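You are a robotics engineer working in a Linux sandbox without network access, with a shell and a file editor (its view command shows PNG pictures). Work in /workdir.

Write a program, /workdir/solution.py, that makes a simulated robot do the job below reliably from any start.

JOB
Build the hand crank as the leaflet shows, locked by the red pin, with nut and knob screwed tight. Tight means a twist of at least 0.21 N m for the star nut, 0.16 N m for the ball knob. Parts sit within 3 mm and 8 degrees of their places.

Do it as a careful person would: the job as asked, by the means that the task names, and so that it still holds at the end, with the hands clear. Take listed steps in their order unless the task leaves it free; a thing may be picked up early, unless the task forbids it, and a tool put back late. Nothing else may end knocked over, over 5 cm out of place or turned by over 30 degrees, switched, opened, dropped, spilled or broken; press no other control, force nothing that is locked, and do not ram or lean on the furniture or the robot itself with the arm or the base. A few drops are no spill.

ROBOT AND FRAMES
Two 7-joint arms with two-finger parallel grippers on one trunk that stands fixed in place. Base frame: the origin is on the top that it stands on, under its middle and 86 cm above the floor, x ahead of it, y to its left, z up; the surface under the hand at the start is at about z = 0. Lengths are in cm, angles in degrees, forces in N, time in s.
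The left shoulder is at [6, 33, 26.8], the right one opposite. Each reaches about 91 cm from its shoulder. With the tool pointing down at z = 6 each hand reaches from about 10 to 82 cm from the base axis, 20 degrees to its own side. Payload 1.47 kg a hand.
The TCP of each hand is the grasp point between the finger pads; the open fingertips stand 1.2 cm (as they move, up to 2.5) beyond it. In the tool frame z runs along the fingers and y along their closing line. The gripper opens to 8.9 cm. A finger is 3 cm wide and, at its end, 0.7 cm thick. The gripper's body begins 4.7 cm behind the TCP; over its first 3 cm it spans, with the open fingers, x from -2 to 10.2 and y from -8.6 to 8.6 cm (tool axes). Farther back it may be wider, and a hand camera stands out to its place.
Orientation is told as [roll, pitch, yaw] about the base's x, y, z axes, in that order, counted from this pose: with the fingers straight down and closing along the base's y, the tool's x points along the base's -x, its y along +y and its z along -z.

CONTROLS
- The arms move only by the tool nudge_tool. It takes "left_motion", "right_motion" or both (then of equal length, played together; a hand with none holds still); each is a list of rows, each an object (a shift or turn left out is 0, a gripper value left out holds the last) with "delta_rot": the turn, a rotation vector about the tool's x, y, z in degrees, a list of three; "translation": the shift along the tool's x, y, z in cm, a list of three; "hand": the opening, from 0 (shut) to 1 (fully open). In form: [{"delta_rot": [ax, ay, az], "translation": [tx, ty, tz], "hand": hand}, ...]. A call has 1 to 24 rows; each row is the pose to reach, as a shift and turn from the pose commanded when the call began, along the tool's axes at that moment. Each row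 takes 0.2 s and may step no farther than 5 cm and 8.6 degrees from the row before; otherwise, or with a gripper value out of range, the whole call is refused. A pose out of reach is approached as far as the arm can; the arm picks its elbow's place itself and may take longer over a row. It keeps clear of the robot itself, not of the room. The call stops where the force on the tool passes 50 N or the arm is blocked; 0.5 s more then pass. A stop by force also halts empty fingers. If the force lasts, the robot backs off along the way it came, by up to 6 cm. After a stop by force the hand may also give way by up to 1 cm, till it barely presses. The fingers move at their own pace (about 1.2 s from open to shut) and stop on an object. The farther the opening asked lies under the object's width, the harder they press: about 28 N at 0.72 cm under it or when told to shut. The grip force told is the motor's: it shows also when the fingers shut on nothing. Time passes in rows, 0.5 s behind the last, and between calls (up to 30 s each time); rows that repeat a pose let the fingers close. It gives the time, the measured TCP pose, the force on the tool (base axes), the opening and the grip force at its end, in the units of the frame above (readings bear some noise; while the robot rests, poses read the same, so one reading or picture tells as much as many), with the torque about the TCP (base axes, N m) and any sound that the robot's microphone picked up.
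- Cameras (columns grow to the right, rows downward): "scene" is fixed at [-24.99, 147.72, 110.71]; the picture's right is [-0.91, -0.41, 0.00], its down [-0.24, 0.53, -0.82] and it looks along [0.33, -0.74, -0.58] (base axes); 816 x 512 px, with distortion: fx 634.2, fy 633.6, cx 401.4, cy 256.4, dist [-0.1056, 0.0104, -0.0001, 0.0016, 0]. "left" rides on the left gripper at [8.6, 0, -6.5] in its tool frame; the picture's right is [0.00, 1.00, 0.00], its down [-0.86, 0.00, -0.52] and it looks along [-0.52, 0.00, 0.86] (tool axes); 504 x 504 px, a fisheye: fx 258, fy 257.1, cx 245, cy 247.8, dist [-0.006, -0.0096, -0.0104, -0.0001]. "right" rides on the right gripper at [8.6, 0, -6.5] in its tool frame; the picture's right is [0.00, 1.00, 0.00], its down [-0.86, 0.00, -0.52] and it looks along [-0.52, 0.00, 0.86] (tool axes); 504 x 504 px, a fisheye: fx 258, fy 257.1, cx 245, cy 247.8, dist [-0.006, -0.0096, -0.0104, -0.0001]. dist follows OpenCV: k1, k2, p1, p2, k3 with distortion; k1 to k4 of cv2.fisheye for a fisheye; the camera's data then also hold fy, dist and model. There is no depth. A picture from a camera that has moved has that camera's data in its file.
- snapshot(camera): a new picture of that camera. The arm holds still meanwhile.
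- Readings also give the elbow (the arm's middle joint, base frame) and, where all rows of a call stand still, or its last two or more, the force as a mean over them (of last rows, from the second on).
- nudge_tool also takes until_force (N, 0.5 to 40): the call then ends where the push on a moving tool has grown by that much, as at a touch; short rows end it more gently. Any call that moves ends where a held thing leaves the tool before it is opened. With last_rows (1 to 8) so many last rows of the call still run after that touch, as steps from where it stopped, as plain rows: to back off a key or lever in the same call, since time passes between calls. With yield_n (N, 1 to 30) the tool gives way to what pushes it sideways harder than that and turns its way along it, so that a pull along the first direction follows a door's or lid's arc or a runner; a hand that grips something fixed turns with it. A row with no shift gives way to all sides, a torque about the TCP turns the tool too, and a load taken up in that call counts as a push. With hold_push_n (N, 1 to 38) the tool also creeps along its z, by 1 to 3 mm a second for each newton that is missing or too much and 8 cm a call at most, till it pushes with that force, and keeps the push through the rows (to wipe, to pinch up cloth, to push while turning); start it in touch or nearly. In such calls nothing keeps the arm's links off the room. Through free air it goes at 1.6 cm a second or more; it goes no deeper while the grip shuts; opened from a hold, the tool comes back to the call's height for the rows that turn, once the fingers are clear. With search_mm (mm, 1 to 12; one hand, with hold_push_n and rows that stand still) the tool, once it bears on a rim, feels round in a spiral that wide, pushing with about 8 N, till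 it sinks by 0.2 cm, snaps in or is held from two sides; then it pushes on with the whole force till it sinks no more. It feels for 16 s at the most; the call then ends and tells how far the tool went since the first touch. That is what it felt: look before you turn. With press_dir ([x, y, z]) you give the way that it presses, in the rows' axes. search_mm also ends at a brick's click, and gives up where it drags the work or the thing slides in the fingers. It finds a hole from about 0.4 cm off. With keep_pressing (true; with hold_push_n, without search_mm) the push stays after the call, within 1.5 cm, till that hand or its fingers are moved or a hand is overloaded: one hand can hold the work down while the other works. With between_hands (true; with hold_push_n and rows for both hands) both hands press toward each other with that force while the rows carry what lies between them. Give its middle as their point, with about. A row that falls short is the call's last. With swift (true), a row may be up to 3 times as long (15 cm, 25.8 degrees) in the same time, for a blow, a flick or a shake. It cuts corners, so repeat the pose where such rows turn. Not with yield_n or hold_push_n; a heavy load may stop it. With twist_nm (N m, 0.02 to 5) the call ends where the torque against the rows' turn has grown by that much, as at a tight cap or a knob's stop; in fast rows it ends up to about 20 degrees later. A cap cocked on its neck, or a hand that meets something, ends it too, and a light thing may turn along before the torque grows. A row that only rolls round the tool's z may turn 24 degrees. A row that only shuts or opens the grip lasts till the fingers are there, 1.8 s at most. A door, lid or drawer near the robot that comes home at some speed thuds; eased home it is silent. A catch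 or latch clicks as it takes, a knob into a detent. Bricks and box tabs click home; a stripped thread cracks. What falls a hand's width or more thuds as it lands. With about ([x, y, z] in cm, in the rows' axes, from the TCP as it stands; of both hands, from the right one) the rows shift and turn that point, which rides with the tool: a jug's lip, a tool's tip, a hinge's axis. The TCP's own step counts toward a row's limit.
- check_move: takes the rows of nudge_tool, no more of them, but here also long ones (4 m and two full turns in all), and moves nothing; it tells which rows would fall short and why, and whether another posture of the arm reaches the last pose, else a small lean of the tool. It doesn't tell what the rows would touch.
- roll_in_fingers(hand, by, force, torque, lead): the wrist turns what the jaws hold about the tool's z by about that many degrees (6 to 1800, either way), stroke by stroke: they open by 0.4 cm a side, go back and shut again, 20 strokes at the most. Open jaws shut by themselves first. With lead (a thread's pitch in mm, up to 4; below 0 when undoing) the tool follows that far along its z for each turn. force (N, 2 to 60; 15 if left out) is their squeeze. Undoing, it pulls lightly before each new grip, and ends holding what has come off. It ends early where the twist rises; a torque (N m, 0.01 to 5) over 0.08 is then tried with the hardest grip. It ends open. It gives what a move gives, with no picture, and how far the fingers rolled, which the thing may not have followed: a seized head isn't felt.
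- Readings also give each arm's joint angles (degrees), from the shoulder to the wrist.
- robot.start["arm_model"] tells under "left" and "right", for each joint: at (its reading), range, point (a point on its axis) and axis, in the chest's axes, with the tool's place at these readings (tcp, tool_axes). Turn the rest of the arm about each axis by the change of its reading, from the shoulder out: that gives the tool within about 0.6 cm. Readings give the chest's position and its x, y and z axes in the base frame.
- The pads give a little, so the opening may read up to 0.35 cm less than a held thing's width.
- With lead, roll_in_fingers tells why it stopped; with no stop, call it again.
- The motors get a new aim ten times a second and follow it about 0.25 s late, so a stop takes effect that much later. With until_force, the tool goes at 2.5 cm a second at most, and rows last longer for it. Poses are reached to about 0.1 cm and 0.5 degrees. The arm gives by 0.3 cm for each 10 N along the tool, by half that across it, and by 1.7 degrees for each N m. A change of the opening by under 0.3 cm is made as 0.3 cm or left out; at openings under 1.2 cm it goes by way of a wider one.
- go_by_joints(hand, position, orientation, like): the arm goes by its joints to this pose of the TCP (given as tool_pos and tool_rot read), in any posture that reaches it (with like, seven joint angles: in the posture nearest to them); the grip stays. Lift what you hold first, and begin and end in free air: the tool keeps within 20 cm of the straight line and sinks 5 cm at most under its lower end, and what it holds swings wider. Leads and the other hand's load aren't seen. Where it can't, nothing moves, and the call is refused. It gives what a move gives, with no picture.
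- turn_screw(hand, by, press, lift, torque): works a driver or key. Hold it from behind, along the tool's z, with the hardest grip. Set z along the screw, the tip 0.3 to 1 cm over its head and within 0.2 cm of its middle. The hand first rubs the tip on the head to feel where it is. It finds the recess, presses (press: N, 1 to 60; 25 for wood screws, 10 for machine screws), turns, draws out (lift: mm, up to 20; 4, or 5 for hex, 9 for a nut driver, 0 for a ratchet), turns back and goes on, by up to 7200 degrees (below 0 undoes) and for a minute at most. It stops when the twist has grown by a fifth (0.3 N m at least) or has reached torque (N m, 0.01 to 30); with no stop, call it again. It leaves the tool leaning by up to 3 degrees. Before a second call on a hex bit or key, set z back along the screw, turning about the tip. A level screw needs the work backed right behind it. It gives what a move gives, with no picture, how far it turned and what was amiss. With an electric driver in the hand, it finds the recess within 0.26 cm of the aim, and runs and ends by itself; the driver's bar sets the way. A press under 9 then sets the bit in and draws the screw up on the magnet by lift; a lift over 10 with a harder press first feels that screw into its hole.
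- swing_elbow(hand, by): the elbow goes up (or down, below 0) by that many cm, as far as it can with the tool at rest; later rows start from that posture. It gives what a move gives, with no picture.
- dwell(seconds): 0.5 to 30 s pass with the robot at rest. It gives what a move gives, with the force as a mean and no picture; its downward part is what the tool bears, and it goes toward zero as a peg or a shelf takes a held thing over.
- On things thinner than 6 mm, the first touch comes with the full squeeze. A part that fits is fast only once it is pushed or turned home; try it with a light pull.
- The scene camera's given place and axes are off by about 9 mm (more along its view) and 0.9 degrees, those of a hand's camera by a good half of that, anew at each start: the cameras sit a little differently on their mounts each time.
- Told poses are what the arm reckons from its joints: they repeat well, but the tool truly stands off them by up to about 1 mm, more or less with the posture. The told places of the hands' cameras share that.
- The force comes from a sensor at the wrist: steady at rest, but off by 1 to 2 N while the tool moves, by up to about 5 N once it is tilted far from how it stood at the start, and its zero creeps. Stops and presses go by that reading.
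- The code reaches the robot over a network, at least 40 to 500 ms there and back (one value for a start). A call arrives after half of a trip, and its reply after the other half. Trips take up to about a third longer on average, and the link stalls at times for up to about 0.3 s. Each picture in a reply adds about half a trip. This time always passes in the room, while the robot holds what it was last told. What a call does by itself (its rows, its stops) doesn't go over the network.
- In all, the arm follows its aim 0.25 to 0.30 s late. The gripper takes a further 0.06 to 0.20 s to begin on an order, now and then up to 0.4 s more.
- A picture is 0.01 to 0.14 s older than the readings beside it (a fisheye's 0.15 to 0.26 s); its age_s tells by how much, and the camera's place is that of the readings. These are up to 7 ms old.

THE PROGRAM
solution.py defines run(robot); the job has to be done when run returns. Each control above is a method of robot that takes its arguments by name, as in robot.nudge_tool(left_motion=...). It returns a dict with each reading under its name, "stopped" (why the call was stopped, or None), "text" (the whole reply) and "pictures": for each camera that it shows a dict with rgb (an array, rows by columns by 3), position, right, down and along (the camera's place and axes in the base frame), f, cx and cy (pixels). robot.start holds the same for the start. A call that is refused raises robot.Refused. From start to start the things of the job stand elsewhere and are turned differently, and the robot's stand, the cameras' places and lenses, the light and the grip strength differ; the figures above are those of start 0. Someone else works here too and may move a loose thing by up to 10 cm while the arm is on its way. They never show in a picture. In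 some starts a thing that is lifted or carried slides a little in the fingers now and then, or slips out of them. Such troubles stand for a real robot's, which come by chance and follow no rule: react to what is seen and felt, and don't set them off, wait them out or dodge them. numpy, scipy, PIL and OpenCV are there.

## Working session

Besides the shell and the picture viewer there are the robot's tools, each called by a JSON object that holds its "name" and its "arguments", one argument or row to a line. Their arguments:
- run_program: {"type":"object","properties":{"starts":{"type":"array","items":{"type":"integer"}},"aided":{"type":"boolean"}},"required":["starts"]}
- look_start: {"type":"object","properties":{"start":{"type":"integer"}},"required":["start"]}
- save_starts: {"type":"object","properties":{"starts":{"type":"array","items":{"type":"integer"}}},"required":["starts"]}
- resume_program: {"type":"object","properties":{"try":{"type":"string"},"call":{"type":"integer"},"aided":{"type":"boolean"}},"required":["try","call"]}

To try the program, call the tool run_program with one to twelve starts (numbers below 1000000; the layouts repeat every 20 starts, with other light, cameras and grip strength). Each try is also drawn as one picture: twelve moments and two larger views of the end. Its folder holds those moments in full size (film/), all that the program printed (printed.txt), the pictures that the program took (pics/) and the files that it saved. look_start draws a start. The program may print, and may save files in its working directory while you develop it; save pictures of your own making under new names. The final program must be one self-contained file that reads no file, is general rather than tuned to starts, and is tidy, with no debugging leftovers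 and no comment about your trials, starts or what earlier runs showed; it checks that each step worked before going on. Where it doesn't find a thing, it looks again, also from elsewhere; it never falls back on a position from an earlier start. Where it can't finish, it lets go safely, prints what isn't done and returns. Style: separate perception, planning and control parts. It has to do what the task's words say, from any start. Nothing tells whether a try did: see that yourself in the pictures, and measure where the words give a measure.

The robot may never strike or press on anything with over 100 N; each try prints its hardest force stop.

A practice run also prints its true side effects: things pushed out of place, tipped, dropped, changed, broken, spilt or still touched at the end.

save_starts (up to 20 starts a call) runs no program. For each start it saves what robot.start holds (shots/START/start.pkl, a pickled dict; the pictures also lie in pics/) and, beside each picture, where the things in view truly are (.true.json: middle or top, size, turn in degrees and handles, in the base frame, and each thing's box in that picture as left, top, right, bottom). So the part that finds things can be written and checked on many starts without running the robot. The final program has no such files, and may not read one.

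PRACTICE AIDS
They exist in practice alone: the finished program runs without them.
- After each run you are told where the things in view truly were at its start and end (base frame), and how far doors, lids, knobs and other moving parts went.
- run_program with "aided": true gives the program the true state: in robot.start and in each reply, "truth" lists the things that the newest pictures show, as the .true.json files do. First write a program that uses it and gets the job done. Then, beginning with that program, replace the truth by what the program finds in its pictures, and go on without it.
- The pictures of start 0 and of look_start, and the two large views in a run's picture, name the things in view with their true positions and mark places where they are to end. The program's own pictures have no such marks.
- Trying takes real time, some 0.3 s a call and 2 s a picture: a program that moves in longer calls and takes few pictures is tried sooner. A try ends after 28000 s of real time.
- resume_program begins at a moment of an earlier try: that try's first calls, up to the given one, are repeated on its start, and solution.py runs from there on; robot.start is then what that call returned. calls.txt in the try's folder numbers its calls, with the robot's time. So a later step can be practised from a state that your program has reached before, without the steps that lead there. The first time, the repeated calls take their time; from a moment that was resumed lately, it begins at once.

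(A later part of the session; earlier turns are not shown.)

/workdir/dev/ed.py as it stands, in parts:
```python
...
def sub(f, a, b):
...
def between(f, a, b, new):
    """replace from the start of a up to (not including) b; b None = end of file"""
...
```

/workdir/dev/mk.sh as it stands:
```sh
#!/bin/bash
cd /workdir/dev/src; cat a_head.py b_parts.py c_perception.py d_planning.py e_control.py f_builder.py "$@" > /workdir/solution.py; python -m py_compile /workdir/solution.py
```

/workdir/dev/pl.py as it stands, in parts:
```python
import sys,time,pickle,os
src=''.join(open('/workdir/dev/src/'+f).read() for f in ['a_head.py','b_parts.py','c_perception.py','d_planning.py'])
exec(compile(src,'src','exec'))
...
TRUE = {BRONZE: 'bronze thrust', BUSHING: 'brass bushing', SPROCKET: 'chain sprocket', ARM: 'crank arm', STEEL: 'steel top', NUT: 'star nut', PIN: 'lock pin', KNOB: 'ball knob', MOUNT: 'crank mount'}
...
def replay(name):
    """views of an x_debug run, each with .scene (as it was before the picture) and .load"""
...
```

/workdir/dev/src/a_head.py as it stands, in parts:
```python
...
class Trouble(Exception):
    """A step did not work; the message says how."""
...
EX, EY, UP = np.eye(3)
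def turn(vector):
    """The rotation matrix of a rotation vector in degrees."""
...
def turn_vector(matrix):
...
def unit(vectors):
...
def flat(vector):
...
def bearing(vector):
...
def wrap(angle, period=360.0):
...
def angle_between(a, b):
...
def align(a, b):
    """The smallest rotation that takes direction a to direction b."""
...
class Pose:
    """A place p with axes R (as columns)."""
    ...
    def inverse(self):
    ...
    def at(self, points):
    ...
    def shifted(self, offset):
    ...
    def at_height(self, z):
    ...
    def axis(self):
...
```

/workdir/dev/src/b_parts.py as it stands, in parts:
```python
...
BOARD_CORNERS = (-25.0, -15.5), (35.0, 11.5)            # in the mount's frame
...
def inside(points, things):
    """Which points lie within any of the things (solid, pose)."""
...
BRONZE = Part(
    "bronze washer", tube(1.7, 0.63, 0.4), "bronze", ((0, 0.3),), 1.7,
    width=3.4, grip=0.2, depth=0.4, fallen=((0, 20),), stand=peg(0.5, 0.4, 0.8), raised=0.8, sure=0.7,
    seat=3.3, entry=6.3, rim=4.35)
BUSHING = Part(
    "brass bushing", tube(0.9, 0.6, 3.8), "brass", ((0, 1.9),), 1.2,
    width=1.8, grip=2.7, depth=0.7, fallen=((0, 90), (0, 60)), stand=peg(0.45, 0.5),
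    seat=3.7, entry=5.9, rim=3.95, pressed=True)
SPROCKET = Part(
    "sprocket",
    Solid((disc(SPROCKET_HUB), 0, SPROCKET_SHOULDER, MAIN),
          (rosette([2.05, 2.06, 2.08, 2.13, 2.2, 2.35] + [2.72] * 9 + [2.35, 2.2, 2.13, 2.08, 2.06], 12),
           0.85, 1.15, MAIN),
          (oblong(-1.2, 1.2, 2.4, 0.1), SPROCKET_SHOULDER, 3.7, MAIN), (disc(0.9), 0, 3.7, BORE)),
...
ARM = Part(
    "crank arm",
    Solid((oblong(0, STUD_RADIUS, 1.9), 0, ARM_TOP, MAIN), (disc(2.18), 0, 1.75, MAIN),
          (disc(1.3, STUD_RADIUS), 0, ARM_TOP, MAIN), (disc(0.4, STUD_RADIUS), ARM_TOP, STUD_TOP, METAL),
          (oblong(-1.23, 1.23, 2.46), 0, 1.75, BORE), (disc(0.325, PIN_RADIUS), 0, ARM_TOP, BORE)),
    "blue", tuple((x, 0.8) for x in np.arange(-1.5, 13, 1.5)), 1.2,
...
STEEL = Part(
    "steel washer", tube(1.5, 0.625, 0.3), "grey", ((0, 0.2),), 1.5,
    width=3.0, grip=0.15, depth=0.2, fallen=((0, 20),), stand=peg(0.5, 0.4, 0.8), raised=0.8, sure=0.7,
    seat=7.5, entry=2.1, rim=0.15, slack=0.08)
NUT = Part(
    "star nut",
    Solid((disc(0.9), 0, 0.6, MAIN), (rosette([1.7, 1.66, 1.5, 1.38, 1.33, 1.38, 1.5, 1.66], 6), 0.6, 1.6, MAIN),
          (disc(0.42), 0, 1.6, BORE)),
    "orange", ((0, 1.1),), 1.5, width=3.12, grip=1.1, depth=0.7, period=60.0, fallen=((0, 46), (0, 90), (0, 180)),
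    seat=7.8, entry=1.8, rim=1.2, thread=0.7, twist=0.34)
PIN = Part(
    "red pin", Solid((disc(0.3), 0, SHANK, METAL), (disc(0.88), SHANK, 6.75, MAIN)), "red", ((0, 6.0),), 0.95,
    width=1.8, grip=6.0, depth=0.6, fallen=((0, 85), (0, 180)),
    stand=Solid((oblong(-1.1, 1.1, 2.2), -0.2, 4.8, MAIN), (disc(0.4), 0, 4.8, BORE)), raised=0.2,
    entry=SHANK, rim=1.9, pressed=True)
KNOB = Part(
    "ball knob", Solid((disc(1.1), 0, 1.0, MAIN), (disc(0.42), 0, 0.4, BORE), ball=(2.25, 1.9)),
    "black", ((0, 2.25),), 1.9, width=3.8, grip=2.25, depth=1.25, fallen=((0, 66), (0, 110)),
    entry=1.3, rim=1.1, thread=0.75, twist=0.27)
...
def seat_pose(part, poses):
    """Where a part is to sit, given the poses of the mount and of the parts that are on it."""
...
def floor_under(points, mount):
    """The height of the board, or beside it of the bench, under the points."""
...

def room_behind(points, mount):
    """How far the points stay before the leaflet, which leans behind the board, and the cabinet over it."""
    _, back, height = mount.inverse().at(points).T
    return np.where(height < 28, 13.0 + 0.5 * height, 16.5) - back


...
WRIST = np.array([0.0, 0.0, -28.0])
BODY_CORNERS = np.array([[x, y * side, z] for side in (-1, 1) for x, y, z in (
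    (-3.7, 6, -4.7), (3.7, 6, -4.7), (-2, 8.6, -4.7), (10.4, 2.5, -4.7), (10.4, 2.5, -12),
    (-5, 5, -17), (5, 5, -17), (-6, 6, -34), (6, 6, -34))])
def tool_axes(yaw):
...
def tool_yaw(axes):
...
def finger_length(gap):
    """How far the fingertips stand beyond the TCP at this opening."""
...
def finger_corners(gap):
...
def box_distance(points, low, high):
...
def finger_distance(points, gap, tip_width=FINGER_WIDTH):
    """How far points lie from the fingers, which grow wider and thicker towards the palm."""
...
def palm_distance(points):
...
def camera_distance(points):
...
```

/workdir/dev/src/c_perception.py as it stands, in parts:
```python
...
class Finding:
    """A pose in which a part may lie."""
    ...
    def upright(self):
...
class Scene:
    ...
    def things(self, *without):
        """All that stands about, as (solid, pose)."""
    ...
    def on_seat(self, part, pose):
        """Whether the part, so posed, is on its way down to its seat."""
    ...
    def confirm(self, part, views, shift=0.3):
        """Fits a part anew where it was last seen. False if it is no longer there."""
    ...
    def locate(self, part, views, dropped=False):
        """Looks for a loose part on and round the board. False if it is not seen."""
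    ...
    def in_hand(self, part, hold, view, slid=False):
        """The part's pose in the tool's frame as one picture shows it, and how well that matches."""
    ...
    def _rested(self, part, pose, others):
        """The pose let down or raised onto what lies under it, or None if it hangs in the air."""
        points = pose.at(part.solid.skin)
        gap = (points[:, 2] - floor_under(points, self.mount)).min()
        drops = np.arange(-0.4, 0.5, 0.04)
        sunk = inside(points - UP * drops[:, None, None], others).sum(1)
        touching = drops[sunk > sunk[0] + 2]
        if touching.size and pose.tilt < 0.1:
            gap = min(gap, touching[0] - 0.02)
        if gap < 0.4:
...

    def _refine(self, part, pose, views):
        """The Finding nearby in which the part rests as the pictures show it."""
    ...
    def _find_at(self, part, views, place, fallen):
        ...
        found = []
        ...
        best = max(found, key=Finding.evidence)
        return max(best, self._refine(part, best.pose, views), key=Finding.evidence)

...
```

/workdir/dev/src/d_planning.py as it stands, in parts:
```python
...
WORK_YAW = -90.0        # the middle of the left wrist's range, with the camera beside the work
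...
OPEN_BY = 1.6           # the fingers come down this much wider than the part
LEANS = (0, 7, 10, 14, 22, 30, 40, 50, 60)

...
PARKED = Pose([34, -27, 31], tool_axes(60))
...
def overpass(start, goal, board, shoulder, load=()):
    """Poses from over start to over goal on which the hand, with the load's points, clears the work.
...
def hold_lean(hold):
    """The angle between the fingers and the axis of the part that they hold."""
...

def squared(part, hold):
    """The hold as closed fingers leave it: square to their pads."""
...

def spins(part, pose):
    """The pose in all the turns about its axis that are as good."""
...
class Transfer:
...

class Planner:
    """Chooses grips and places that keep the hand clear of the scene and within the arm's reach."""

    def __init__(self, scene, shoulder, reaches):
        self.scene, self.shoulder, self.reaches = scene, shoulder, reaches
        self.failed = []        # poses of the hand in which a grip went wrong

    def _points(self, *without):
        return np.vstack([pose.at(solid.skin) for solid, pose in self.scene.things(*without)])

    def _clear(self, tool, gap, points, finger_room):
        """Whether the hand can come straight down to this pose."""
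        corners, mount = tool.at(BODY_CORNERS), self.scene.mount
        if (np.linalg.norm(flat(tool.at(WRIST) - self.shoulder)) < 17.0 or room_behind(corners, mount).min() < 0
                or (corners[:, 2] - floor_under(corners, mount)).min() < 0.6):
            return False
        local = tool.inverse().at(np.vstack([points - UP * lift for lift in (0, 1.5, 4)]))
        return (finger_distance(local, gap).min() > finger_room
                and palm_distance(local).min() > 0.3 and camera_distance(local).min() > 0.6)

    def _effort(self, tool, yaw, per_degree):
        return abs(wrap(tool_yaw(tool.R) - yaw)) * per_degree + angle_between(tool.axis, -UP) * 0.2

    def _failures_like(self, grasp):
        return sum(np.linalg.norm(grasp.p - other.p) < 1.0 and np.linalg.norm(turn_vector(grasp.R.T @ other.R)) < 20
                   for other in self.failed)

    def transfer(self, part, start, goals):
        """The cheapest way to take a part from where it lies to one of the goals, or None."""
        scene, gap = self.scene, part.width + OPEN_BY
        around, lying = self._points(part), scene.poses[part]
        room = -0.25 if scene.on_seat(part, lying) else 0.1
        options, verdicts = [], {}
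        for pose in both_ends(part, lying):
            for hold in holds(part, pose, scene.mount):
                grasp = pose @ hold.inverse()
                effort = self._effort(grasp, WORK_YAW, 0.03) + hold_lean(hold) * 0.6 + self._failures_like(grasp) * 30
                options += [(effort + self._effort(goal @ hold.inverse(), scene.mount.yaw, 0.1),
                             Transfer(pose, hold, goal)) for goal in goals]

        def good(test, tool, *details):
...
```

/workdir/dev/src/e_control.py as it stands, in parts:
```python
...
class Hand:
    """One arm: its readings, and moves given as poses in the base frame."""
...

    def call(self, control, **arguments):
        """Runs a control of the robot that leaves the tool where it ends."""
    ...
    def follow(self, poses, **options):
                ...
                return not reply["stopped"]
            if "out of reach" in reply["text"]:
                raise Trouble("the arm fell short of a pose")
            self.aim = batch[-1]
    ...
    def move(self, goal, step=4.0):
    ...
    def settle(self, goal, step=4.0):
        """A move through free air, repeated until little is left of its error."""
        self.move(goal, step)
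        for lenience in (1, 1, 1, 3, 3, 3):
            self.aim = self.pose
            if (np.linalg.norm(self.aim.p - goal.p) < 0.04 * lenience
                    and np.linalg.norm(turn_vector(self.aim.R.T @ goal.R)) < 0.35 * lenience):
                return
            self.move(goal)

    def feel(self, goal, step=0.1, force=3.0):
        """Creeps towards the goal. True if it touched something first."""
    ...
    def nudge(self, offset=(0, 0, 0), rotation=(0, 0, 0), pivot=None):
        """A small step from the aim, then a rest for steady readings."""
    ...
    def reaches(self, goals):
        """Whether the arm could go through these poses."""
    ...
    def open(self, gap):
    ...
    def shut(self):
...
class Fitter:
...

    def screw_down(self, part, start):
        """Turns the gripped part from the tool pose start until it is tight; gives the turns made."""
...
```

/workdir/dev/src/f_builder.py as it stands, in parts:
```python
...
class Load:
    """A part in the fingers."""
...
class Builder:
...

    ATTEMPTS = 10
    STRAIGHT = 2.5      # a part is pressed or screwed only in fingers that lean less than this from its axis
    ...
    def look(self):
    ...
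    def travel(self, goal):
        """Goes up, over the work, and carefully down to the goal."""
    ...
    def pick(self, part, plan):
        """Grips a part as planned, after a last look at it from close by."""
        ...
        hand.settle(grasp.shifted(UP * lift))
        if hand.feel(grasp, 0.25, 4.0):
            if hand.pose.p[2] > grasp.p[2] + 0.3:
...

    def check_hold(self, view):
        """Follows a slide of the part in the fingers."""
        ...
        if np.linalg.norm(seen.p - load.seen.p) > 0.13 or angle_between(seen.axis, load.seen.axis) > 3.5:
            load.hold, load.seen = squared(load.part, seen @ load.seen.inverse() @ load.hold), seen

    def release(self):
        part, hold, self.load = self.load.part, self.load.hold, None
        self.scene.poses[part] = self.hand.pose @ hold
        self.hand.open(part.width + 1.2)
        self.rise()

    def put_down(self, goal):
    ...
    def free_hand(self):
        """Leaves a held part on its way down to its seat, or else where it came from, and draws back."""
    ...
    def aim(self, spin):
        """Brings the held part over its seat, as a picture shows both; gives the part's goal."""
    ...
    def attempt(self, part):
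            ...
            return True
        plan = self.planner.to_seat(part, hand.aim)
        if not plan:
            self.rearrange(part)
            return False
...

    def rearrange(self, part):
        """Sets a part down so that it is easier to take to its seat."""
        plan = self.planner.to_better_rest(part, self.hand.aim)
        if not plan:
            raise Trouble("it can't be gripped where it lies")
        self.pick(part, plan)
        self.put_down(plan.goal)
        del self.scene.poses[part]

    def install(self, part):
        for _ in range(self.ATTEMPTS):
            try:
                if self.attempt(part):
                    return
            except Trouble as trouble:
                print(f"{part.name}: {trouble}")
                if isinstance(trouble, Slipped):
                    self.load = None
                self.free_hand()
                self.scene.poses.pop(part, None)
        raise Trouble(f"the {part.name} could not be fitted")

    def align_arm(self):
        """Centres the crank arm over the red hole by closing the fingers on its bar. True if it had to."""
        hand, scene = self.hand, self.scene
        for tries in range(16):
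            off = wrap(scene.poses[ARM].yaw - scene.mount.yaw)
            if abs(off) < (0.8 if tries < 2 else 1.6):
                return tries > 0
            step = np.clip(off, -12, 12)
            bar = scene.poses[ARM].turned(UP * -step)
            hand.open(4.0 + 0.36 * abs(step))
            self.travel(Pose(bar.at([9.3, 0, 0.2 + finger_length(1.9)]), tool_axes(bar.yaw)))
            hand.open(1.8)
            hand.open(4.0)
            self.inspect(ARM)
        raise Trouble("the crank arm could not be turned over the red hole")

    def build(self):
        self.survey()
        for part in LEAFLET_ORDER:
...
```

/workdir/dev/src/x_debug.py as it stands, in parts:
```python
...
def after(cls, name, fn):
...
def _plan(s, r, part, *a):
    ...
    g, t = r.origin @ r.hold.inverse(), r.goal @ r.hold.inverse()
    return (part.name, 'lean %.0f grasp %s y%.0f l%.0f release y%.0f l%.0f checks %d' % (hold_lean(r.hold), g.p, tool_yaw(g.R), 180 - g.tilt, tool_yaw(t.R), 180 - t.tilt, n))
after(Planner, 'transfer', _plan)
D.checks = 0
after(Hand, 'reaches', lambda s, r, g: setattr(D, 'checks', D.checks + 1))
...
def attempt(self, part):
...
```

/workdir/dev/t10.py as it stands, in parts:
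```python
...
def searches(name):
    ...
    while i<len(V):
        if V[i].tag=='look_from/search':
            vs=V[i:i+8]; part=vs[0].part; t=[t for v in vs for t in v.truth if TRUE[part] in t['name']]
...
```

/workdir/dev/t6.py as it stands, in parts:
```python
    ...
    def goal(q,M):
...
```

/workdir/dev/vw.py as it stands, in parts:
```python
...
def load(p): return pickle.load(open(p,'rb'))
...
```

```bash
cd /workdir/runs; for s in 10 4; do sed -n '/DROPPED steel/,$p' 044_start$s/dbg.txt | grep -vE "track_|in_hand|inspect|=====|_find steel washer 2" | sed 's/steel washer//' | cut -c1-120 | head -19; echo; done; grep -A3 -B4 TROUBLE 044_start11/dbg.txt | cut -c1-220;  sed -n '/TROUBLE it slipped/,/===== crank/p' 044_start2/dbg.txt | grep -E "TROUBLE|transfer|_find sprocket 3" | cut -c1-130;  sed -n '/DROPPED sprocket/,/===== crank/p' 044_start5/dbg.txt | grep -E "TROUBLE|transfer|_find sprocket 3" | cut -c1-130
```

```text
 554 DROPPED  carry f 0.64 ([31.3, 32.9, 3.9], 20, -93.0) mount [36.34 31.17  3.33]
 554 TROUBLE dropped [36.19 31.24 17.  ] 0.0 
 594 _find  3 0.99 [31.36 32.99  4.03] t23.7 y140.9 TRUE d[0.06 0.09 0.13] t20 y-93.0 (5s)
 594 transfer  lean 0 grasp [30.66 33.57  6.24] y-39 l24 release y-84 l0 checks 2 
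 621 confirm  True 0.80/0.80 [31.22 33.19  4.02] t21.5 y138.5 TRUE d[-0.08  0.29  0.12] t20 y-93.0 
 634 TROUBLE the fingers missed it [30.59 33.71  6.23] 4.61 
 696 _find  3 0.40 [38.46 19.09  4.25] t0.0 y-0.0 TRUE d[  7.06 -13.81   0.35] t21 y-91.0 (5s)
 739 _find  3 1.00 [31.41 32.92  4.01] t22.7 y145.0 TRUE d[0.01 0.02 0.11] t21 y-91.0 (4s)
 739 transfer  lean 0 grasp [30.7  33.42  6.23] y-215 l23 release y-95 l0 checks 2 
 763 confirm  True 0.81/0.81 [31.41 32.88  4.  ] t21.4 y141.7 TRUE d[ 0.01 -0.02  0.1 ] t21 y-91.0 
 777 TROUBLE the fingers missed it [30.75 33.42  6.29] 4.61 
 822 _find  3 0.42 [32.21 33.42  4.05] t24.1 y97.0 TRUE d[0.81 0.62 0.15] t21 y-90.0 (7s)
 872 _find  3 1.00 [31.46 32.84  4.02] t23.6 y147.7 TRUE d[0.06 0.04 0.12] t21 y-90.0 (4s)
 872 transfer  lean 9 grasp [31.   33.24  6.35] y-19 l15 release y-91 l9 checks 2 
 900 confirm  True 0.91/0.91 [31.35 32.9   4.02] t21.4 y144.7 TRUE d[-0.05  0.1   0.12] t21 y-90.0 
 913 TROUBLE the fingers missed it [31.02 33.29  6.53] 4.61 
 963 _find  3 1.00 [31.31 33.04  3.99] t22.6 y134.4 TRUE d[0.01 0.04 0.09] t20 y-87.0 (5s)
 963 transfer  lean 8 grasp [30.83 33.41  6.34] y-59 l15 release y-90 l8 checks 2 
 986 confirm  True 0.93/0.93 [31.34 33.14  3.98] t21.3 y136.2 TRUE d[0.04 0.14 0.08] t20 y-87.0 

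 699 DROPPED  carry f 0.49 ([30.6, 28.2, 3.8], 17, -89.0) mount [36.35 26.16  3.33]
 699 TROUBLE dropped [36.39 26.08 17.03] 0.0 
 745 _find  3 0.97 [30.57 28.25  3.91] t18.8 y165.6 TRUE d[-0.03  0.05  0.11] t17 y-89.0 (4s)
 745 transfer  lean 4 grasp [30.   28.44  6.31] y-0 l15 release y-89 l4 checks 4 
 772 confirm  True 0.80/0.80 [30.49 28.3   3.9 ] t17.4 y167.1 TRUE d[-0.11  0.1   0.1 ] t17 y-89.0 
 783 TROUBLE the fingers missed it [29.85 28.53  6.28] 4.61 
 832 _find  3 0.99 [30.45 28.19  3.92] t19.4 y171.6 TRUE d[-0.05  0.09  0.12] t16 y-85.0 (5s)
 832 transfer  lean 10 grasp [29.99 28.05  6.34] y-37 l12 release y-84 l10 checks 4 
 857 confirm  True 0.80/0.80 [30.38 28.28  3.9 ] t16.8 y171.1 TRUE d[-0.12  0.18  0.1 ] t16 y-85.0 
 870 TROUBLE the fingers missed it [30.05 28.19  6.38] 4.61 
 913 _find  3 0.99 [29.93 27.84  3.46] t0.0 y0.0 TRUE d[0.03 0.04 0.06] t0 y-82.0 (5s)
 913 transfer  lean 0 grasp [29.93 27.84  5.84] y-15 l0 release y-90 l0 checks 2 
 941 confirm  True 0.74/0.74 [29.92 27.9   3.46] t0.0 y0.0 TRUE d[0.02 0.1  0.06] t0 y-82.0 
 950 confirm  True 0.70/0.70 [30.07 28.07  3.45] t1.4 y-0.0 TRUE d[0.07 0.07 0.05] t0 y-82.0 
 952 TROUBLE it slipped out of the fingers [29.92 27.95 12.51] 0.0 
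1000 _find  3 0.98 [30.02 28.63  3.46] t0.0 y-0.0 TRUE d[0.02 0.03 0.06] t0 y-51.0 (5s)
1000 transfer  lean 0 grasp [30.02 28.63  5.84] y-15 l0 release y-90 l0 checks 2 
1027 confirm  True 0.83/0.83 [30.09 28.62  3.46] t0.0 y-0.0 TRUE d[0.09 0.02 0.06] t0 y-51.0 
1040 TROUBLE the fingers missed it [30.09 28.63  6.01] 4.61 

 398 inspect crank arm True 0.91/0.91 (array([-0.04, -0.03,  0.07]), '[31.13 20.19  9.99] t2.7 y-90.4 TRUE d[-0.07 -0.01  0.09] t3 y-90.0') 
 398 ===== steel washer pic 28
 398 transfer steel washer lean 7 grasp [20.84 29.76  6.57] y-60 l7 release y-90 l7 checks 2 
 413 confirm steel washer True 0.90/0.90 [20.77 29.98  4.24] t0.0 y0.0 TRUE d[-0.03 -0.02  0.04] t0 y-90.0 
 423 TROUBLE the arm fell short of a pose [20.94 29.65  6.62] 4.6 clock: 423.6
left_tool_pos: [20.94, 29.65, 6.62]
left_tool_rot: [-0.5, 7.0, -60.1]
left_contact_force: [0.3, 0.0, 0.1]
 246 TROUBLE it slipped out of the fingers [38.35 49.05 15.28] 0.0 
 285 _find sprocket 3 0.72 [38.22 49.13  5.13] t0.0 y60.7 TRUE d[0.02 0.13 0.03] t0 y-89.0 (40s)
 285 transfer sprocket lean 0 grasp [38.22 49.13  7.88] y-119 l0 release y-90 l0 checks 2 
 342 TROUBLE the fingers missed it [38.3  49.11  7.82] 4.03 
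 386 _find sprocket 3 0.81 [38.25 49.08  5.13] t0.0 y0.2 TRUE d[-0.05  0.18  0.03] t0 y-90.0 (41s)
 386 transfer sprocket lean 0 grasp [38.25 49.08  7.88] y-90 l0 release y-90 l0 checks 2 
 438 TROUBLE dropped [38.3  39.21 19.28] 0.0 
 483 _find sprocket 3 0.68 [36.49 40.37  5.38] t0.0 y32.1 TRUE d[ 0.19 -0.03  0.08] t10 y-89.0 (31s)
 483 transfer sprocket lean 0 grasp [36.49 40.37  8.13] y-58 l0 release y-90 l0 checks 2 
 540 TROUBLE the fingers missed it [36.49 40.36  8.11] 4.03 
 583 _find sprocket 3 0.66 [36.54 40.42  5.39] t0.0 y32.9 TRUE d[0.14 0.02 0.09] t10 y-88.0 (28s)
 583 transfer sprocket lean 0 grasp [36.54 40.42  8.13] y-147 l0 release y-90 l0 checks 2 
```

```bash
cd /workdir/dev; cat > src/x_p2.py <<'EOF'
def run(robot):
    np.set_printoptions(precision=2, suppress=True, linewidth=170)
    h = Hand(robot, 'left'); Hand(robot, 'right').move(PARKED)
    h.move(Pose([32, 30, 26], tool_axes(-90)))
    for gap in (3.1, 0.0):
        h.open(gap)
        for lean in (0, 8, 16, 30, 45, 60, -16, -30):
            R = tool_axes(0) @ turn(EY * lean)
            L = finger_length(h.gap); tip = np.array([36.0, -8.0, 0]) if 0 else np.array([27.5, 20.0, 3.3])
            R = turn(UP * -90) @ R
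            if R[2, 0] * lean < 0: R = tool_axes(-90) @ turn(EY * -lean)
            P = Pose(tip - R[:, 2] * L, R)
            try:
                h.move(h.aim.at_height(22)); h.move(P.at_height(22)); h.settle(P.shifted(UP * 2.2))
                t = h.feel(P.shifted(-UP * 0.5), 0.04, 1.5)
                Q = h.pose; z = Q.at([0, 0, L])[2] - 3.3
                print(gap, lean, t, 'tip centre over board %.2f' % z, 'half width %.2f' % (z / max(abs(Q.R[2, 0]), 1e-3)), h.force)
            except Trouble as e: print(lean, e)
            if gap == 0 and lean == 30: break
    h.move(h.aim.at_height(22))
EOF
./mk.sh x_p2.py
```

```text
(no output)
```

{"name": "run_program", "arguments": {
  "starts": [1],
  "aided": true
}}

```text
start 1: the program ran to its end; ended at 213 s after 98 calls; force stops 0; side effects: none; picture: runs/045_start1/film.png
truly, at the start (base frame, cm): bronze thrust washer middle [26.8, 38.0, 4.3], turned -90.0 degrees; brass bushing middle [30.3, 45.5, 5.2], turned -90.0 degrees; chain sprocket middle [38.3, 39.0, 5.1], turned -90.0 degrees; crank arm middle [41.8, 2.2, 4.5], turned -90.0 degrees; steel top washer middle [25.8, 30.0, 4.2], turned -90.0 degrees; lock pin middle [31.3, -3.5, 6.9], turned -90.0 degrees; star nut middle [26.3, 12.0, 4.1], turned -90.0 degrees; ball knob middle [28.3, 4.0, 5.3], turned -90.0 degrees; nut middle [58.4, 41.8, 37.6], turned 102.0 degrees; wing nut middle [58.4, 32.0, 38.1], turned 102.0 degrees; plywood sample middle [30.0, 61.0, 0.6], turned 90.0 degrees; bottom third sixteen-drawer parts cabinet drawer middle [61.3, 40.2, 38.9], slid to 0.0 (shut 0.0, open 12.5); bottom right sixteen-drawer parts cabinet drawer middle [61.3, 30.5, 38.9], slid to 0.0 (shut 0.0, open 12.5); crank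 mount middle [36.3, 21.0, 8.1], turned -90.0 degrees; crank leaflet middle [58.0, 18.0, 13.0], turned -90.0 degrees; crank parts board middle [34.3, 21.0, 4.3], turned -90.0 degrees
truly, at the end (base frame, cm): bronze thrust washer middle [26.8, 38.0, 4.3], turned -90.0 degrees; brass bushing middle [30.3, 45.5, 5.2], turned -90.0 degrees; chain sprocket middle [38.3, 39.0, 5.1], turned -90.0 degrees; crank arm middle [41.8, 2.2, 4.5], turned -90.0 degrees; steel top washer middle [25.8, 30.0, 4.2], turned -90.0 degrees; lock pin middle [31.3, -3.5, 6.9], turned -90.0 degrees; star nut middle [26.3, 12.0, 4.1], turned -90.0 degrees; ball knob middle [28.3, 4.0, 5.3], turned -90.0 degrees; crank mount middle [36.3, 21.0, 8.1], turned -90.0 degrees; crank parts board middle [34.3, 21.0, 4.3], turned -90.0 degrees; burred steel strip middle [41.0, -25.0, 0.3], turned 86.0 degrees; nail middle [56.0, -25.0, 8.1], slid to 0.0 (shut 0.0, open 3.6); crank leaflet middle [58.0, 18.0, 13.0], turned -90.0 degrees; corded drill middle [39.1, -50.1, 3.1], turned 180.0 degrees; block with a started nail middle [56.0, -25.0, 3.2], turned 83.0 degrees; drill trigger middle [37.0, -48.4, 2.3], slid to -0.0 (shut 0.0, open 0.8)
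truly, parts that move: bottom third sixteen-drawer parts cabinet drawer slides from 0 (shut) to 125 (open) mm: 0 at the start, 0 to 0 on the way, 0 at the end; bottom right sixteen-drawer parts cabinet drawer slides from 0 (shut) to 125 (open) mm: 0 at the start, 0 to 0 on the way, 0 at the end; nail slides from 0 (shut) to 36 (open) mm: 0 at the start, 0 to 0 on the way, 0 at the end; drill trigger slides from 0 (shut) to 8 (open) mm: -0 at the start, -0 to -0 on the way, -0 at the end
3.1 0 True tip centre over board -0.00 half width -0.07 [ 0.2 -0.2  0.1]
3.1 8 True tip centre over board 0.20 half width 1.35 [-0.7  0.1  0.6]
3.1 16 True tip centre over board 0.39 half width 1.38 [-0.2  0.2 -0.1]
3.1 30 True tip centre over board 0.73 half width 1.46 [-0.9  0.   0.5]
3.1 45 True tip centre over board 1.04 half width 1.47 [-1.3 -0.4  0.3]
3.1 60 True tip centre over board 1.44 half width 1.66 [-2.4 -0.6 -0.2]
3.1 -16 True tip centre over board 0.40 half width 1.43 [0.3 0.2 0. ]
3.1 -30 True tip centre over board 0.74 half width 1.48 [ 0.4  0.1 -0.3]
0.0 0 True tip centre over board -0.03 half width -25.85 [0.4 0.2 0.6]
0.0 8 True tip centre over board 0.17 half width 1.22 [0.2 0.1 0.3]
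0.0 16 True tip centre over board 0.38 half width 1.37 [-0.1  0.2  0.8]
0.0 30 True tip centre over board 0.70 half width 1.40 [-0.5  0.2  0.4]
```

```bash
cd /workdir/dev; cp -r src src_bak_044; python - <<'EOF'
from ed import *
# ---- planning
between('d_planning.py','def squared(part, hold):','def spins(part, pose):','''def squared(part, hold, gap):
    """The hold as fingers closed to this gap leave it: square to their pads, by its flats or by its corners."""
    axes = align(hold.axis, hold.axis * [1, 0, 1]) @ hold.R
    if 0 < part.period < 360:
        corners = part.period / 2 * (gap > part.width + 0.12)
        axes = axes @ turn(UP * wrap(bearing(axes[1]) - 90.0 - corners, part.period))
    return Pose(hold.at(UP * part.grip) - axes[:, 2] * part.grip, axes)


def grip_axes(part, pose):
    """The tool's axes with which a part that lies so can be gripped; a fallen nut is taken by two of its lobes."""
    if pose.tilt > 8 and part.period in (0, 360):
        azimuths = bearing(pose.R.T @ np.cross(UP, pose.axis)) + np.arange(0, 360, 15)
    else:
        first = 0 if part is NUT and pose.tilt > 8 else 90
        azimuths = first + np.arange(0, 360, part.period if 0 < part.period < 360 else 15)
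    for azimuth in azimuths:
        closing = pose.R @ turn(UP * azimuth) @ EX
        if abs(closing[2]) < 0.5:
            down = unit(closing * closing[2] - UP)
            along = unit(closing * (closing @ pose.axis) - pose.axis)
            leaning = [turn(closing * lean) @ down for lean in LEANS]
            for approach in leaning + [along] * (0.1 < angle_between(along, down) < 60):
                yield np.stack([np.cross(closing, approach), closing, approach], 1)


def holds(part, pose, mount):
    """The ways to grip a part that lies so: its pose in the tool's frame, and how much speaks against that."""
    length = finger_length(part.width)
    tips = np.vstack([finger_corners(part.width), finger_corners(part.width + OPEN_BY)])
    for axes in grip_axes(part, pose):
        lean = angle_between(axes[:, 2], -pose.axis)
        depth = max(part.depth - 1.2 * math.sin(math.radians(lean)), min(0.6 * part.depth, 0.45))
        for aside in (0, -0.55, 0.55, -1.05, 1.05):
            tool = Pose(pose.at(UP * part.grip) + axes @ [aside, 0, depth - length], axes)
            sunk = max(0.05 - clearance(tool.at(tips), mount), 0)
            hold = tool.shifted(UP * sunk).inverse() @ pose
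            x, y, z = hold.at(UP * part.grip)
            if (abs(x) < 1.25 and abs(y) < 0.3 and z < length - 0.03
                    and finger_distance(hold.at(part.solid.skin), part.width).min() > -0.2):
                yield hold, 0.6 * lean + 6 * abs(x) + 10 * (1 - (length - z) / part.depth)


''')
sub('d_planning.py','LEANS = (0, 7, 10, 14, 22, 30, 40, 50, 60)','LEANS = (0, -7, 7, -10, 10, -14, 14, -22, 22, -30, 30, -40, 40, -50, 50, -60, 60)')
between('d_planning.py','class Planner:',None,'''class Planner:
    """Chooses grips and places that keep the hand clear of the scene and within the arm's reach."""

    def __init__(self, scene, shoulder, reaches):
        self.scene, self.shoulder, self.reaches = scene, shoulder, reaches
        self.failed = []        # poses of the hand in which a grip on the present part went wrong

    def _points(self, *without):
        return np.vstack([pose.at(solid.skin) for solid, pose in self.scene.things(*without)])

    def _clear(self, tool, gap, points, finger_room):
        """Whether the hand can come straight down to this pose."""
        corners, mount = tool.at(BODY_CORNERS), self.scene.mount
        if (np.linalg.norm(flat(tool.at(WRIST) - self.shoulder)) < 17.0 or room_behind(corners, mount).min() < 0
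                or clearance(corners, mount) < 0.6 or clearance(tool.at(finger_corners(gap)), mount) < -0.4):
            return False
        local = tool.inverse().at(np.vstack([points - UP * lift for lift in (0, 1.5, 4)]))
        return (finger_distance(local, gap).min() > finger_room
                and palm_distance(local).min() > 0.3 and camera_distance(local).min() > 0.6)

    def _effort(self, axes, yaw, per_degree):
        """How much speaks against the tool's axes: their turn from this yaw, and their lean."""
        turns = wrap(np.degrees(np.arctan2(axes[..., 1, 1], axes[..., 0, 1])) - 90.0 - yaw)
        leans = np.degrees(np.arccos(np.clip(-axes[..., 2, 2], -1, 1)))
        return np.where(leans < 80, np.abs(turns) * per_degree + 0.2 * leans, np.inf)

    def _ease(self, part, spots):
        """How well the part could be gripped on each spot: by the room there, the arm's reach and the board's edge."""
        room = np.linalg.norm((spots[:, None] - self._points(part)[::5])[..., :2], axis=-1).min(1)
        reach = np.linalg.norm((spots - self.shoulder)[:, :2], axis=-1)
        edge = np.abs(box_distance(self.scene.mount.inverse().at(spots)[:, :2], *BOARD_CORNERS))
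        return np.minimum(room, 9) + np.minimum(reach, 26) + 2 * np.minimum(edge, 5)

    def _way_in(self, start, tool):
        return [*overpass(start, tool, self.scene.board, self.shoulder), tool]

    def _failures_like(self, grasp):
        return sum(np.linalg.norm(grasp.p - other.p) < 1.0 and np.linalg.norm(turn_vector(grasp.R.T @ other.R)) < 20
                   for other in self.failed)

    def transfer(self, part, start, goals):
        """The cheapest way to take a part from where it lies to one of the goals, or None."""
        scene, gap = self.scene, part.width + OPEN_BY
        around, lying = self._points(part), scene.poses[part]
        room = -0.25 if scene.on_seat(part, lying) else 0.1
        grips = [(pose, hold, pose @ hold.inverse(), effort)
                 for pose in both_ends(part, lying) for hold, effort in holds(part, pose, scene.mount)]
        if not grips or not goals:
            return None
        goal_axes = np.array([goal.R for goal in goals])
        efforts = np.array([effort + self._effort(grasp.R, WORK_YAW, 0.03) + 30 * self._failures_like(grasp)
                            + self._effort(goal_axes @ hold.R.T, scene.mount.yaw, 0.1)
                            for _, hold, grasp, effort in grips])

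        @functools.cache
        def is_clear(grasp):
            return self._clear(grasp, gap, around, room) and self._clear(grasp, gap, lying.at(part.solid.skin), -0.05)

        verdicts = {}

        def in_reach(*poses):
            key = tuple(np.round(poses[-1].R.ravel() * 20)) + tuple(np.round(poses[-1].p / 3))
            if key not in verdicts:
                verdicts[key] = self.reaches(poses)
            return verdicts[key]

        for index in np.argsort(efforts, None, kind="stable")[:np.isfinite(efforts).sum()]:
            (origin, hold, grasp, _), goal = grips[index // len(goals)], goals[index % len(goals)]
            if is_clear(grasp) and self._clear(release := goal @ hold.inverse(), part.width + 0.6, around, -0.25):
                way_in = self._way_in(start, grasp)
                onward = overpass(grasp, release, scene.board, self.shoulder, [hold.at(part.solid.skin)])
                if in_reach(*way_in) and in_reach(*way_in, *onward, release):
                    return Transfer(origin, hold, goal)
        return None

    def to_seat(self, part, start):
        """A transfer to the part's seat; one that is on its way down there already keeps its turn."""
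        seat, pose = seat_pose(part, self.scene.poses), self.scene.poses[part]
        if self.scene.on_seat(part, pose):
            return self.transfer(part, start, [seat @ Pose.upright([0, 0, 0], (seat.inverse() @ pose).yaw)])
        return self.transfer(part, start, spins(part, seat))

    def to_better_rest(self, part, start):
        """A transfer that leaves the part on a free spot, as upright as can be."""
        pose = self.scene.poses[part]
        rests = [Pose(R=turn(EY * pitch) @ turn(EX * roll)) for roll, pitch in [(0, 0)] * (part is not PIN) + [*part.fallen]]
        turns = np.arange(0, 360, part.period / 2) if 0 < part.period < 360 else [0]
        for rest in sorted((rest for rest in rests if rest.tilt < pose.tilt - 25), key=lambda rest: rest.tilt):
            plan = self.transfer(part, start, self._laid_out(part, [rest.R @ turn(UP * spin) for spin in turns]))
            if plan:
                return plan
        return self.transfer(part, start, self._laid_out(part, [pose.R]))

    def _laid_out(self, part, attitudes):
        """The part lying in these attitudes on the board's best spot, at each heading for which there is room."""
        (left, near), (right, far) = np.array(BOARD_CORNERS) + [[7, 6], [-7, -8]]
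        spots = self.scene.mount.at([[x, y, 0] for x in np.arange(left, right) for y in np.arange(near, far)])
        spot, points = spots[np.argmax(self._ease(part, spots))], self._points(part)[::5]
        poses = []
        for axes, yaw in itertools.product(attitudes, np.arange(0, 360, 15)):
            pose = Pose(R=turn(UP * yaw) @ axes)
            pose = pose.shifted(spot - [*pose.at(part.solid.centre)[:2], pose.at(part.solid.skin)[:, 2].min()])
            if np.linalg.norm((pose.at(part.solid.skin)[::5, None] - points)[..., :2], axis=-1).min() > 0.8:
                poses.append(pose)
        return poses

    def drag(self, part, start):
        """A pose of the shut hand on top of a loose part, and a shift that drags it into the open; or None."""
        scene, around = self.scene, self._points(part)
        skin, centre = (scene.poses[part].at(points) for points in (part.solid.skin, part.solid.centre))
        top = np.r_[centre[:2], skin[np.linalg.norm((skin - centre)[:, :2], axis=1) < 1.2, 2].max()]
        shifts = np.array([turn(UP * heading) @ EX * 6.0 for heading in range(0, 360, 15)])
        paths = skin + UP * 0.1 + shifts[:, None, None] * np.linspace(0.15, 1, 8)[:, None, None]
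        snags = (inside(paths, scene.things(part)) | (paths[..., 2] < floor_under(paths, scene.mount) - 1)).sum((1, 2))
        merits = np.where(snags < 12, self._ease(part, centre + shifts) - 0.3 * snags, -np.inf)
        turns = [tool_axes(yaw) @ turn(EY * lean) for yaw in range(-270, 90, 30) for lean in (0, -10, 10)]
        for index in np.argsort(-merits)[:min(np.isfinite(merits).sum(), 5)]:
            for axes in sorted(turns, key=lambda axes: self._effort(axes, WORK_YAW, 0.03)):
                tool = Pose(top + axes @ [5.0 * axes[2, 0], 0, -finger_length(0.0)], axes)
                way = [tool.shifted(shifts[index] * share) for share in (0, 0.5, 1)]
                if (all(self._clear(pose, 0.0, around, 0.05) for pose in way)
                        and self.reaches(self._way_in(start, tool) + way[1:])):
                    return tool, shifts[index]
        return None
''')
sub('b_parts.py','''def room_behind(''','''def clearance(points, mount):
    """How far the lowest of the points stays over the board or the bench."""
    return (points[:, 2] - floor_under(points, mount)).min()


def room_behind(''')
sub('c_perception.py','gap = (points[:, 2] - floor_under(points, self.mount)).min()','gap = clearance(points, self.mount)')
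s=open('b_parts.py').read(); assert s.count('fallen=((0, 20),)')==2; open('b_parts.py','w').write(s.replace('fallen=((0, 20),)','fallen=((0, 20), (0, 75))'))
sub('c_perception.py','''        return max(best, self._refine(part, best.pose, views), key=Finding.evidence)''',
'''        turns = (0, 30, 60) if part is SPROCKET else (0,)       # its teeth fit at each of these
        return max(best, *(self._refine(part, best.pose @ Pose.upright([0, 0, 0], spin), views) for spin in turns),
                   key=Finding.evidence)''')
# ---- control
sub('e_control.py','''            if "out of reach" in reply["text"]:
''','''            if "out of reach" in reply["text"] and not self.is_at(batch[-1], 0.4):
''')
sub('e_control.py','''        for lenience in (1, 1, 1, 3, 3, 3):
            self.aim = self.pose
            if (np.linalg.norm(self.aim.p - goal.p) < 0.04 * lenience
                    and np.linalg.norm(turn_vector(self.aim.R.T @ goal.R)) < 0.35 * lenience):
                return
''','''        for tolerance in (0.04, 0.04, 0.04, 0.12, 0.12, 0.12):
            self.aim = self.pose
            if self.is_at(goal, tolerance):
                return
''')
sub('e_control.py','''    def call(self, control''','''    def is_at(self, goal, tolerance):
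        """Whether the tool is this near the goal, and turned as the goal is to about as many cm over a span of 7."""
        error = goal.inverse() @ self.pose
        return np.linalg.norm(error.p) < tolerance and np.linalg.norm(turn_vector(error.R)) < tolerance * 8.75

    def call(self, control''')
sub('e_control.py','''    def screw_down(''','''    def drag(self, shift):
        """Presses lightly on what is under the fingertips and draws it along, until it is there or catches."""
        hand = self.hand
        for _ in range(5):
            hand.feel(hand.aim.shifted(-UP * 1.2), 0.1, 2.0)
            hand.nudge(-UP * 0.12)
            if hand.feel(hand.aim.shifted(shift / 5), 0.3, 9.0):
                return

    def screw_down(''')
# ---- builder
between('f_builder.py','''        if hand.feel(grasp, 0.25, 4.0):''','''    def check_hold(''','''        self.reach_down(grasp, part.width)
        hand.shut()
        if abs(hand.gap - part.width) > 0.4:
            hand.open(gap)
            raise Trouble("the fingers missed it")
        view = self.look()
        scene.poses[part] = view.tool @ squared(part, view.tool.inverse() @ scene.poses[part], hand.gap)
        scene.confirm(part, [view], 0.2)
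        origin = scene.poses.pop(part)
        hold = squared(part, view.tool.inverse() @ origin, hand.gap)
        self.load = Load(part, origin, hold, scene.in_hand(part, hold, view)[0])
        self.dropped.add(part)

    def reach_down(self, grasp, width):
        """Lowers the open fingers round a part; where they are to close along the board, they feel for it."""
        hand = self.hand
        low = clearance(grasp.at(finger_corners(width)), self.scene.mount) < 0.15
        if hand.feel(grasp.shifted(-UP * 0.5 * low), 0.25, 4.0):
            if hand.pose.p[2] > grasp.p[2] + 0.3:
                raise Trouble("the fingers met something beside it")
            growth = (finger_length(width) - finger_length(hand.gap)) * -grasp.axis[2]
            grasp = grasp.at_height(hand.pose.p[2] + growth)
        hand.settle(grasp)

''')
sub('f_builder.py','load.hold, load.seen = squared(load.part, seen @ load.seen.inverse() @ load.hold), seen','load.hold, load.seen = squared(load.part, seen @ load.seen.inverse() @ load.hold, self.hand.gap), seen')
sub('f_builder.py','''        self.scene.poses[part] = self.hand.pose @ hold
''','''        self.scene.poses[part] = self.hand.pose @ hold
        self.planner.failed.clear()
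''')
sub('f_builder.py','''        plan = self.planner.to_seat(part, hand.aim)
        if not plan:
''','''        awkward = part in (BRONZE, STEEL) or scene.poses[part].tilt > 8
        if awkward and not begun and len(self.planner.failed) > 1 and self.drag_out(part):
            return False
        plan = self.planner.to_seat(part, hand.aim)
        if not plan:
''')
between('f_builder.py','    def rearrange(','    def align_arm(','''    def rearrange(self, part):
        """Sets a part down, or else drags it, so that it is easier to take to its seat."""
        plan = self.planner.to_better_rest(part, self.hand.aim)
        if plan:
            self.pick(part, plan)
            self.put_down(plan.goal)
            del self.scene.poses[part]
        elif not self.drag_out(part):
            raise Trouble("it can't be gripped where it lies")

    def drag_out(self, part):
        """Drags a part into the open with the shut fingers. False if there is no way to."""
        plan = self.planner.drag(part, self.hand.aim)
        if plan:
            tool, shift = plan
            self.planner.failed.clear()
            self.dropped.add(part)
            self.hand.shut()
            self.travel(tool.shifted(UP * 1.5))
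            self.hand.feel(tool.shifted(-UP * 0.5), 0.15, 2.0)
            self.fitter.drag(shift)
            del self.scene.poses[part]
        return bool(plan)

    def install(self, part):
        """Tries a part until it sits; after any trouble it first frees the hand and looks for the part anew."""
        troubled = False
        for _ in range(self.ATTEMPTS):
            try:
                if troubled:
                    self.free_hand()
                    self.scene.poses.pop(part, None)
                    troubled = False
                if self.attempt(part):
                    return
            except Trouble as trouble:
                print(f"{part.name}: {trouble}")
                troubled = True
                if isinstance(trouble, Slipped):
                    self.load = None
        raise Trouble(f"the {part.name} could not be fitted")

''')
sub('f_builder.py','ATTEMPTS = 10','ATTEMPTS = 14')
sub('x_debug.py',"after(Planner, 'transfer', _plan)","after(Planner, 'transfer', _plan)\nafter(Planner, 'drag', lambda s, r, part, *a: (part.name, r and (r[0].p, tool_yaw(r[0].R), 180 - r[0].tilt, r[1])))")
sub('x_debug.py',"'lean %.0f grasp %s y%.0f l%.0f release y%.0f l%.0f checks %d' % (hold_lean(r.hold),","'lean %.0f at %s goal t%.0f grasp %s y%.0f l%.0f release y%.0f l%.0f checks %d' % (hold_lean(r.hold), r.hold.at(UP * part.grip) - UP * finger_length(part.width), r.goal.tilt,")
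EOF
cat > t17.py <<'EOF'
from pl import *
CENTRE = {BRONZE: [0, 0, .2], BUSHING: [0, 0, 1.9], SPROCKET: [0, 0, 1.85], ARM: [5.8, 0, 1.25], STEEL: [0, 0, .15], NUT: [0, 0, .8], PIN: [0, 0, 3.4], KNOB: [0, 0, 2.07]}
import t10
START=Pose([28,34,22],tool_axes(-180))
def sh(part,q):
    if not q: return None
    g,u=q.origin@q.hold.inverse(),q.goal@q.hold.inverse()
    return 'lean %.0f at %s goal t%.0f grasp y%.0f l%.0f release y%.0f l%.0f'%(hold_lean(q.hold),q.hold.at(UP*part.grip)-UP*finger_length(part.width),q.goal.tilt,tool_yaw(g.R),180-g.tilt,tool_yaw(u.R),180-u.tilt)
for a in sys.argv[1:]:
    name,w=a.split(':'); V=replay(name)
    i=next(i for i,v in enumerate(V) if v.tag=='look_from/search' and w in v.part.name); vs=V[i:i+8]; part=vs[0].part; s=vs[0].scene
    t=[t for v in vs for t in v.truth if TRUE[part] in t['name']][0]; t0=time.time()
    ok=s.locate(part,vs,True); P=s.poses.get(part)
    print(a,'true t%d y%d'%(t['tilt'],t['yaw']),ok and 't%.0f y%.0f d%s'%(P.tilt,P.yaw,P.at(CENTRE[part])-t['centre']),'%.0fs'%(time.time()-t0),flush=True)
    if not ok: continue
    pl=Planner(s,np.array([6,33,26.8]),lambda g:True)
    t0=time.time(); q=pl.to_seat(part,START); print('   seat',sh(part,q),'%.0fs'%(time.time()-t0))
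    if not q: t0=time.time(); q=pl.to_better_rest(part,START); print('   rest',sh(part,q),'%.0fs'%(time.time()-t0))
    d=pl.drag(part,START); print('   drag',d and (d[0].p,round(tool_yaw(d[0].R)),round(180-d[0].tilt),d[1]))
    if q and part is NUT: s.poses[part]=q.goal; print('   then',sh(part,pl.to_seat(part,START)))
EOF
(python t17.py 044_start0:nut 044_start7:nut 044_start1:bronze 044_start19:spro 044_start2:pin > /tmp/a.txt 2>&1 & python t17.py 044_start4:steel 044_start9:steel 044_start10:steel 044_start2:spro 044_start5:spro 044_start2:knob > /tmp/b.txt 2>&1; wait); cat /tmp/a.txt /tmp/b.txt
```

```text
Still running in the background as job /tmp/bash_jobs.1000/e58be76b2c87 (pid 6842).
```

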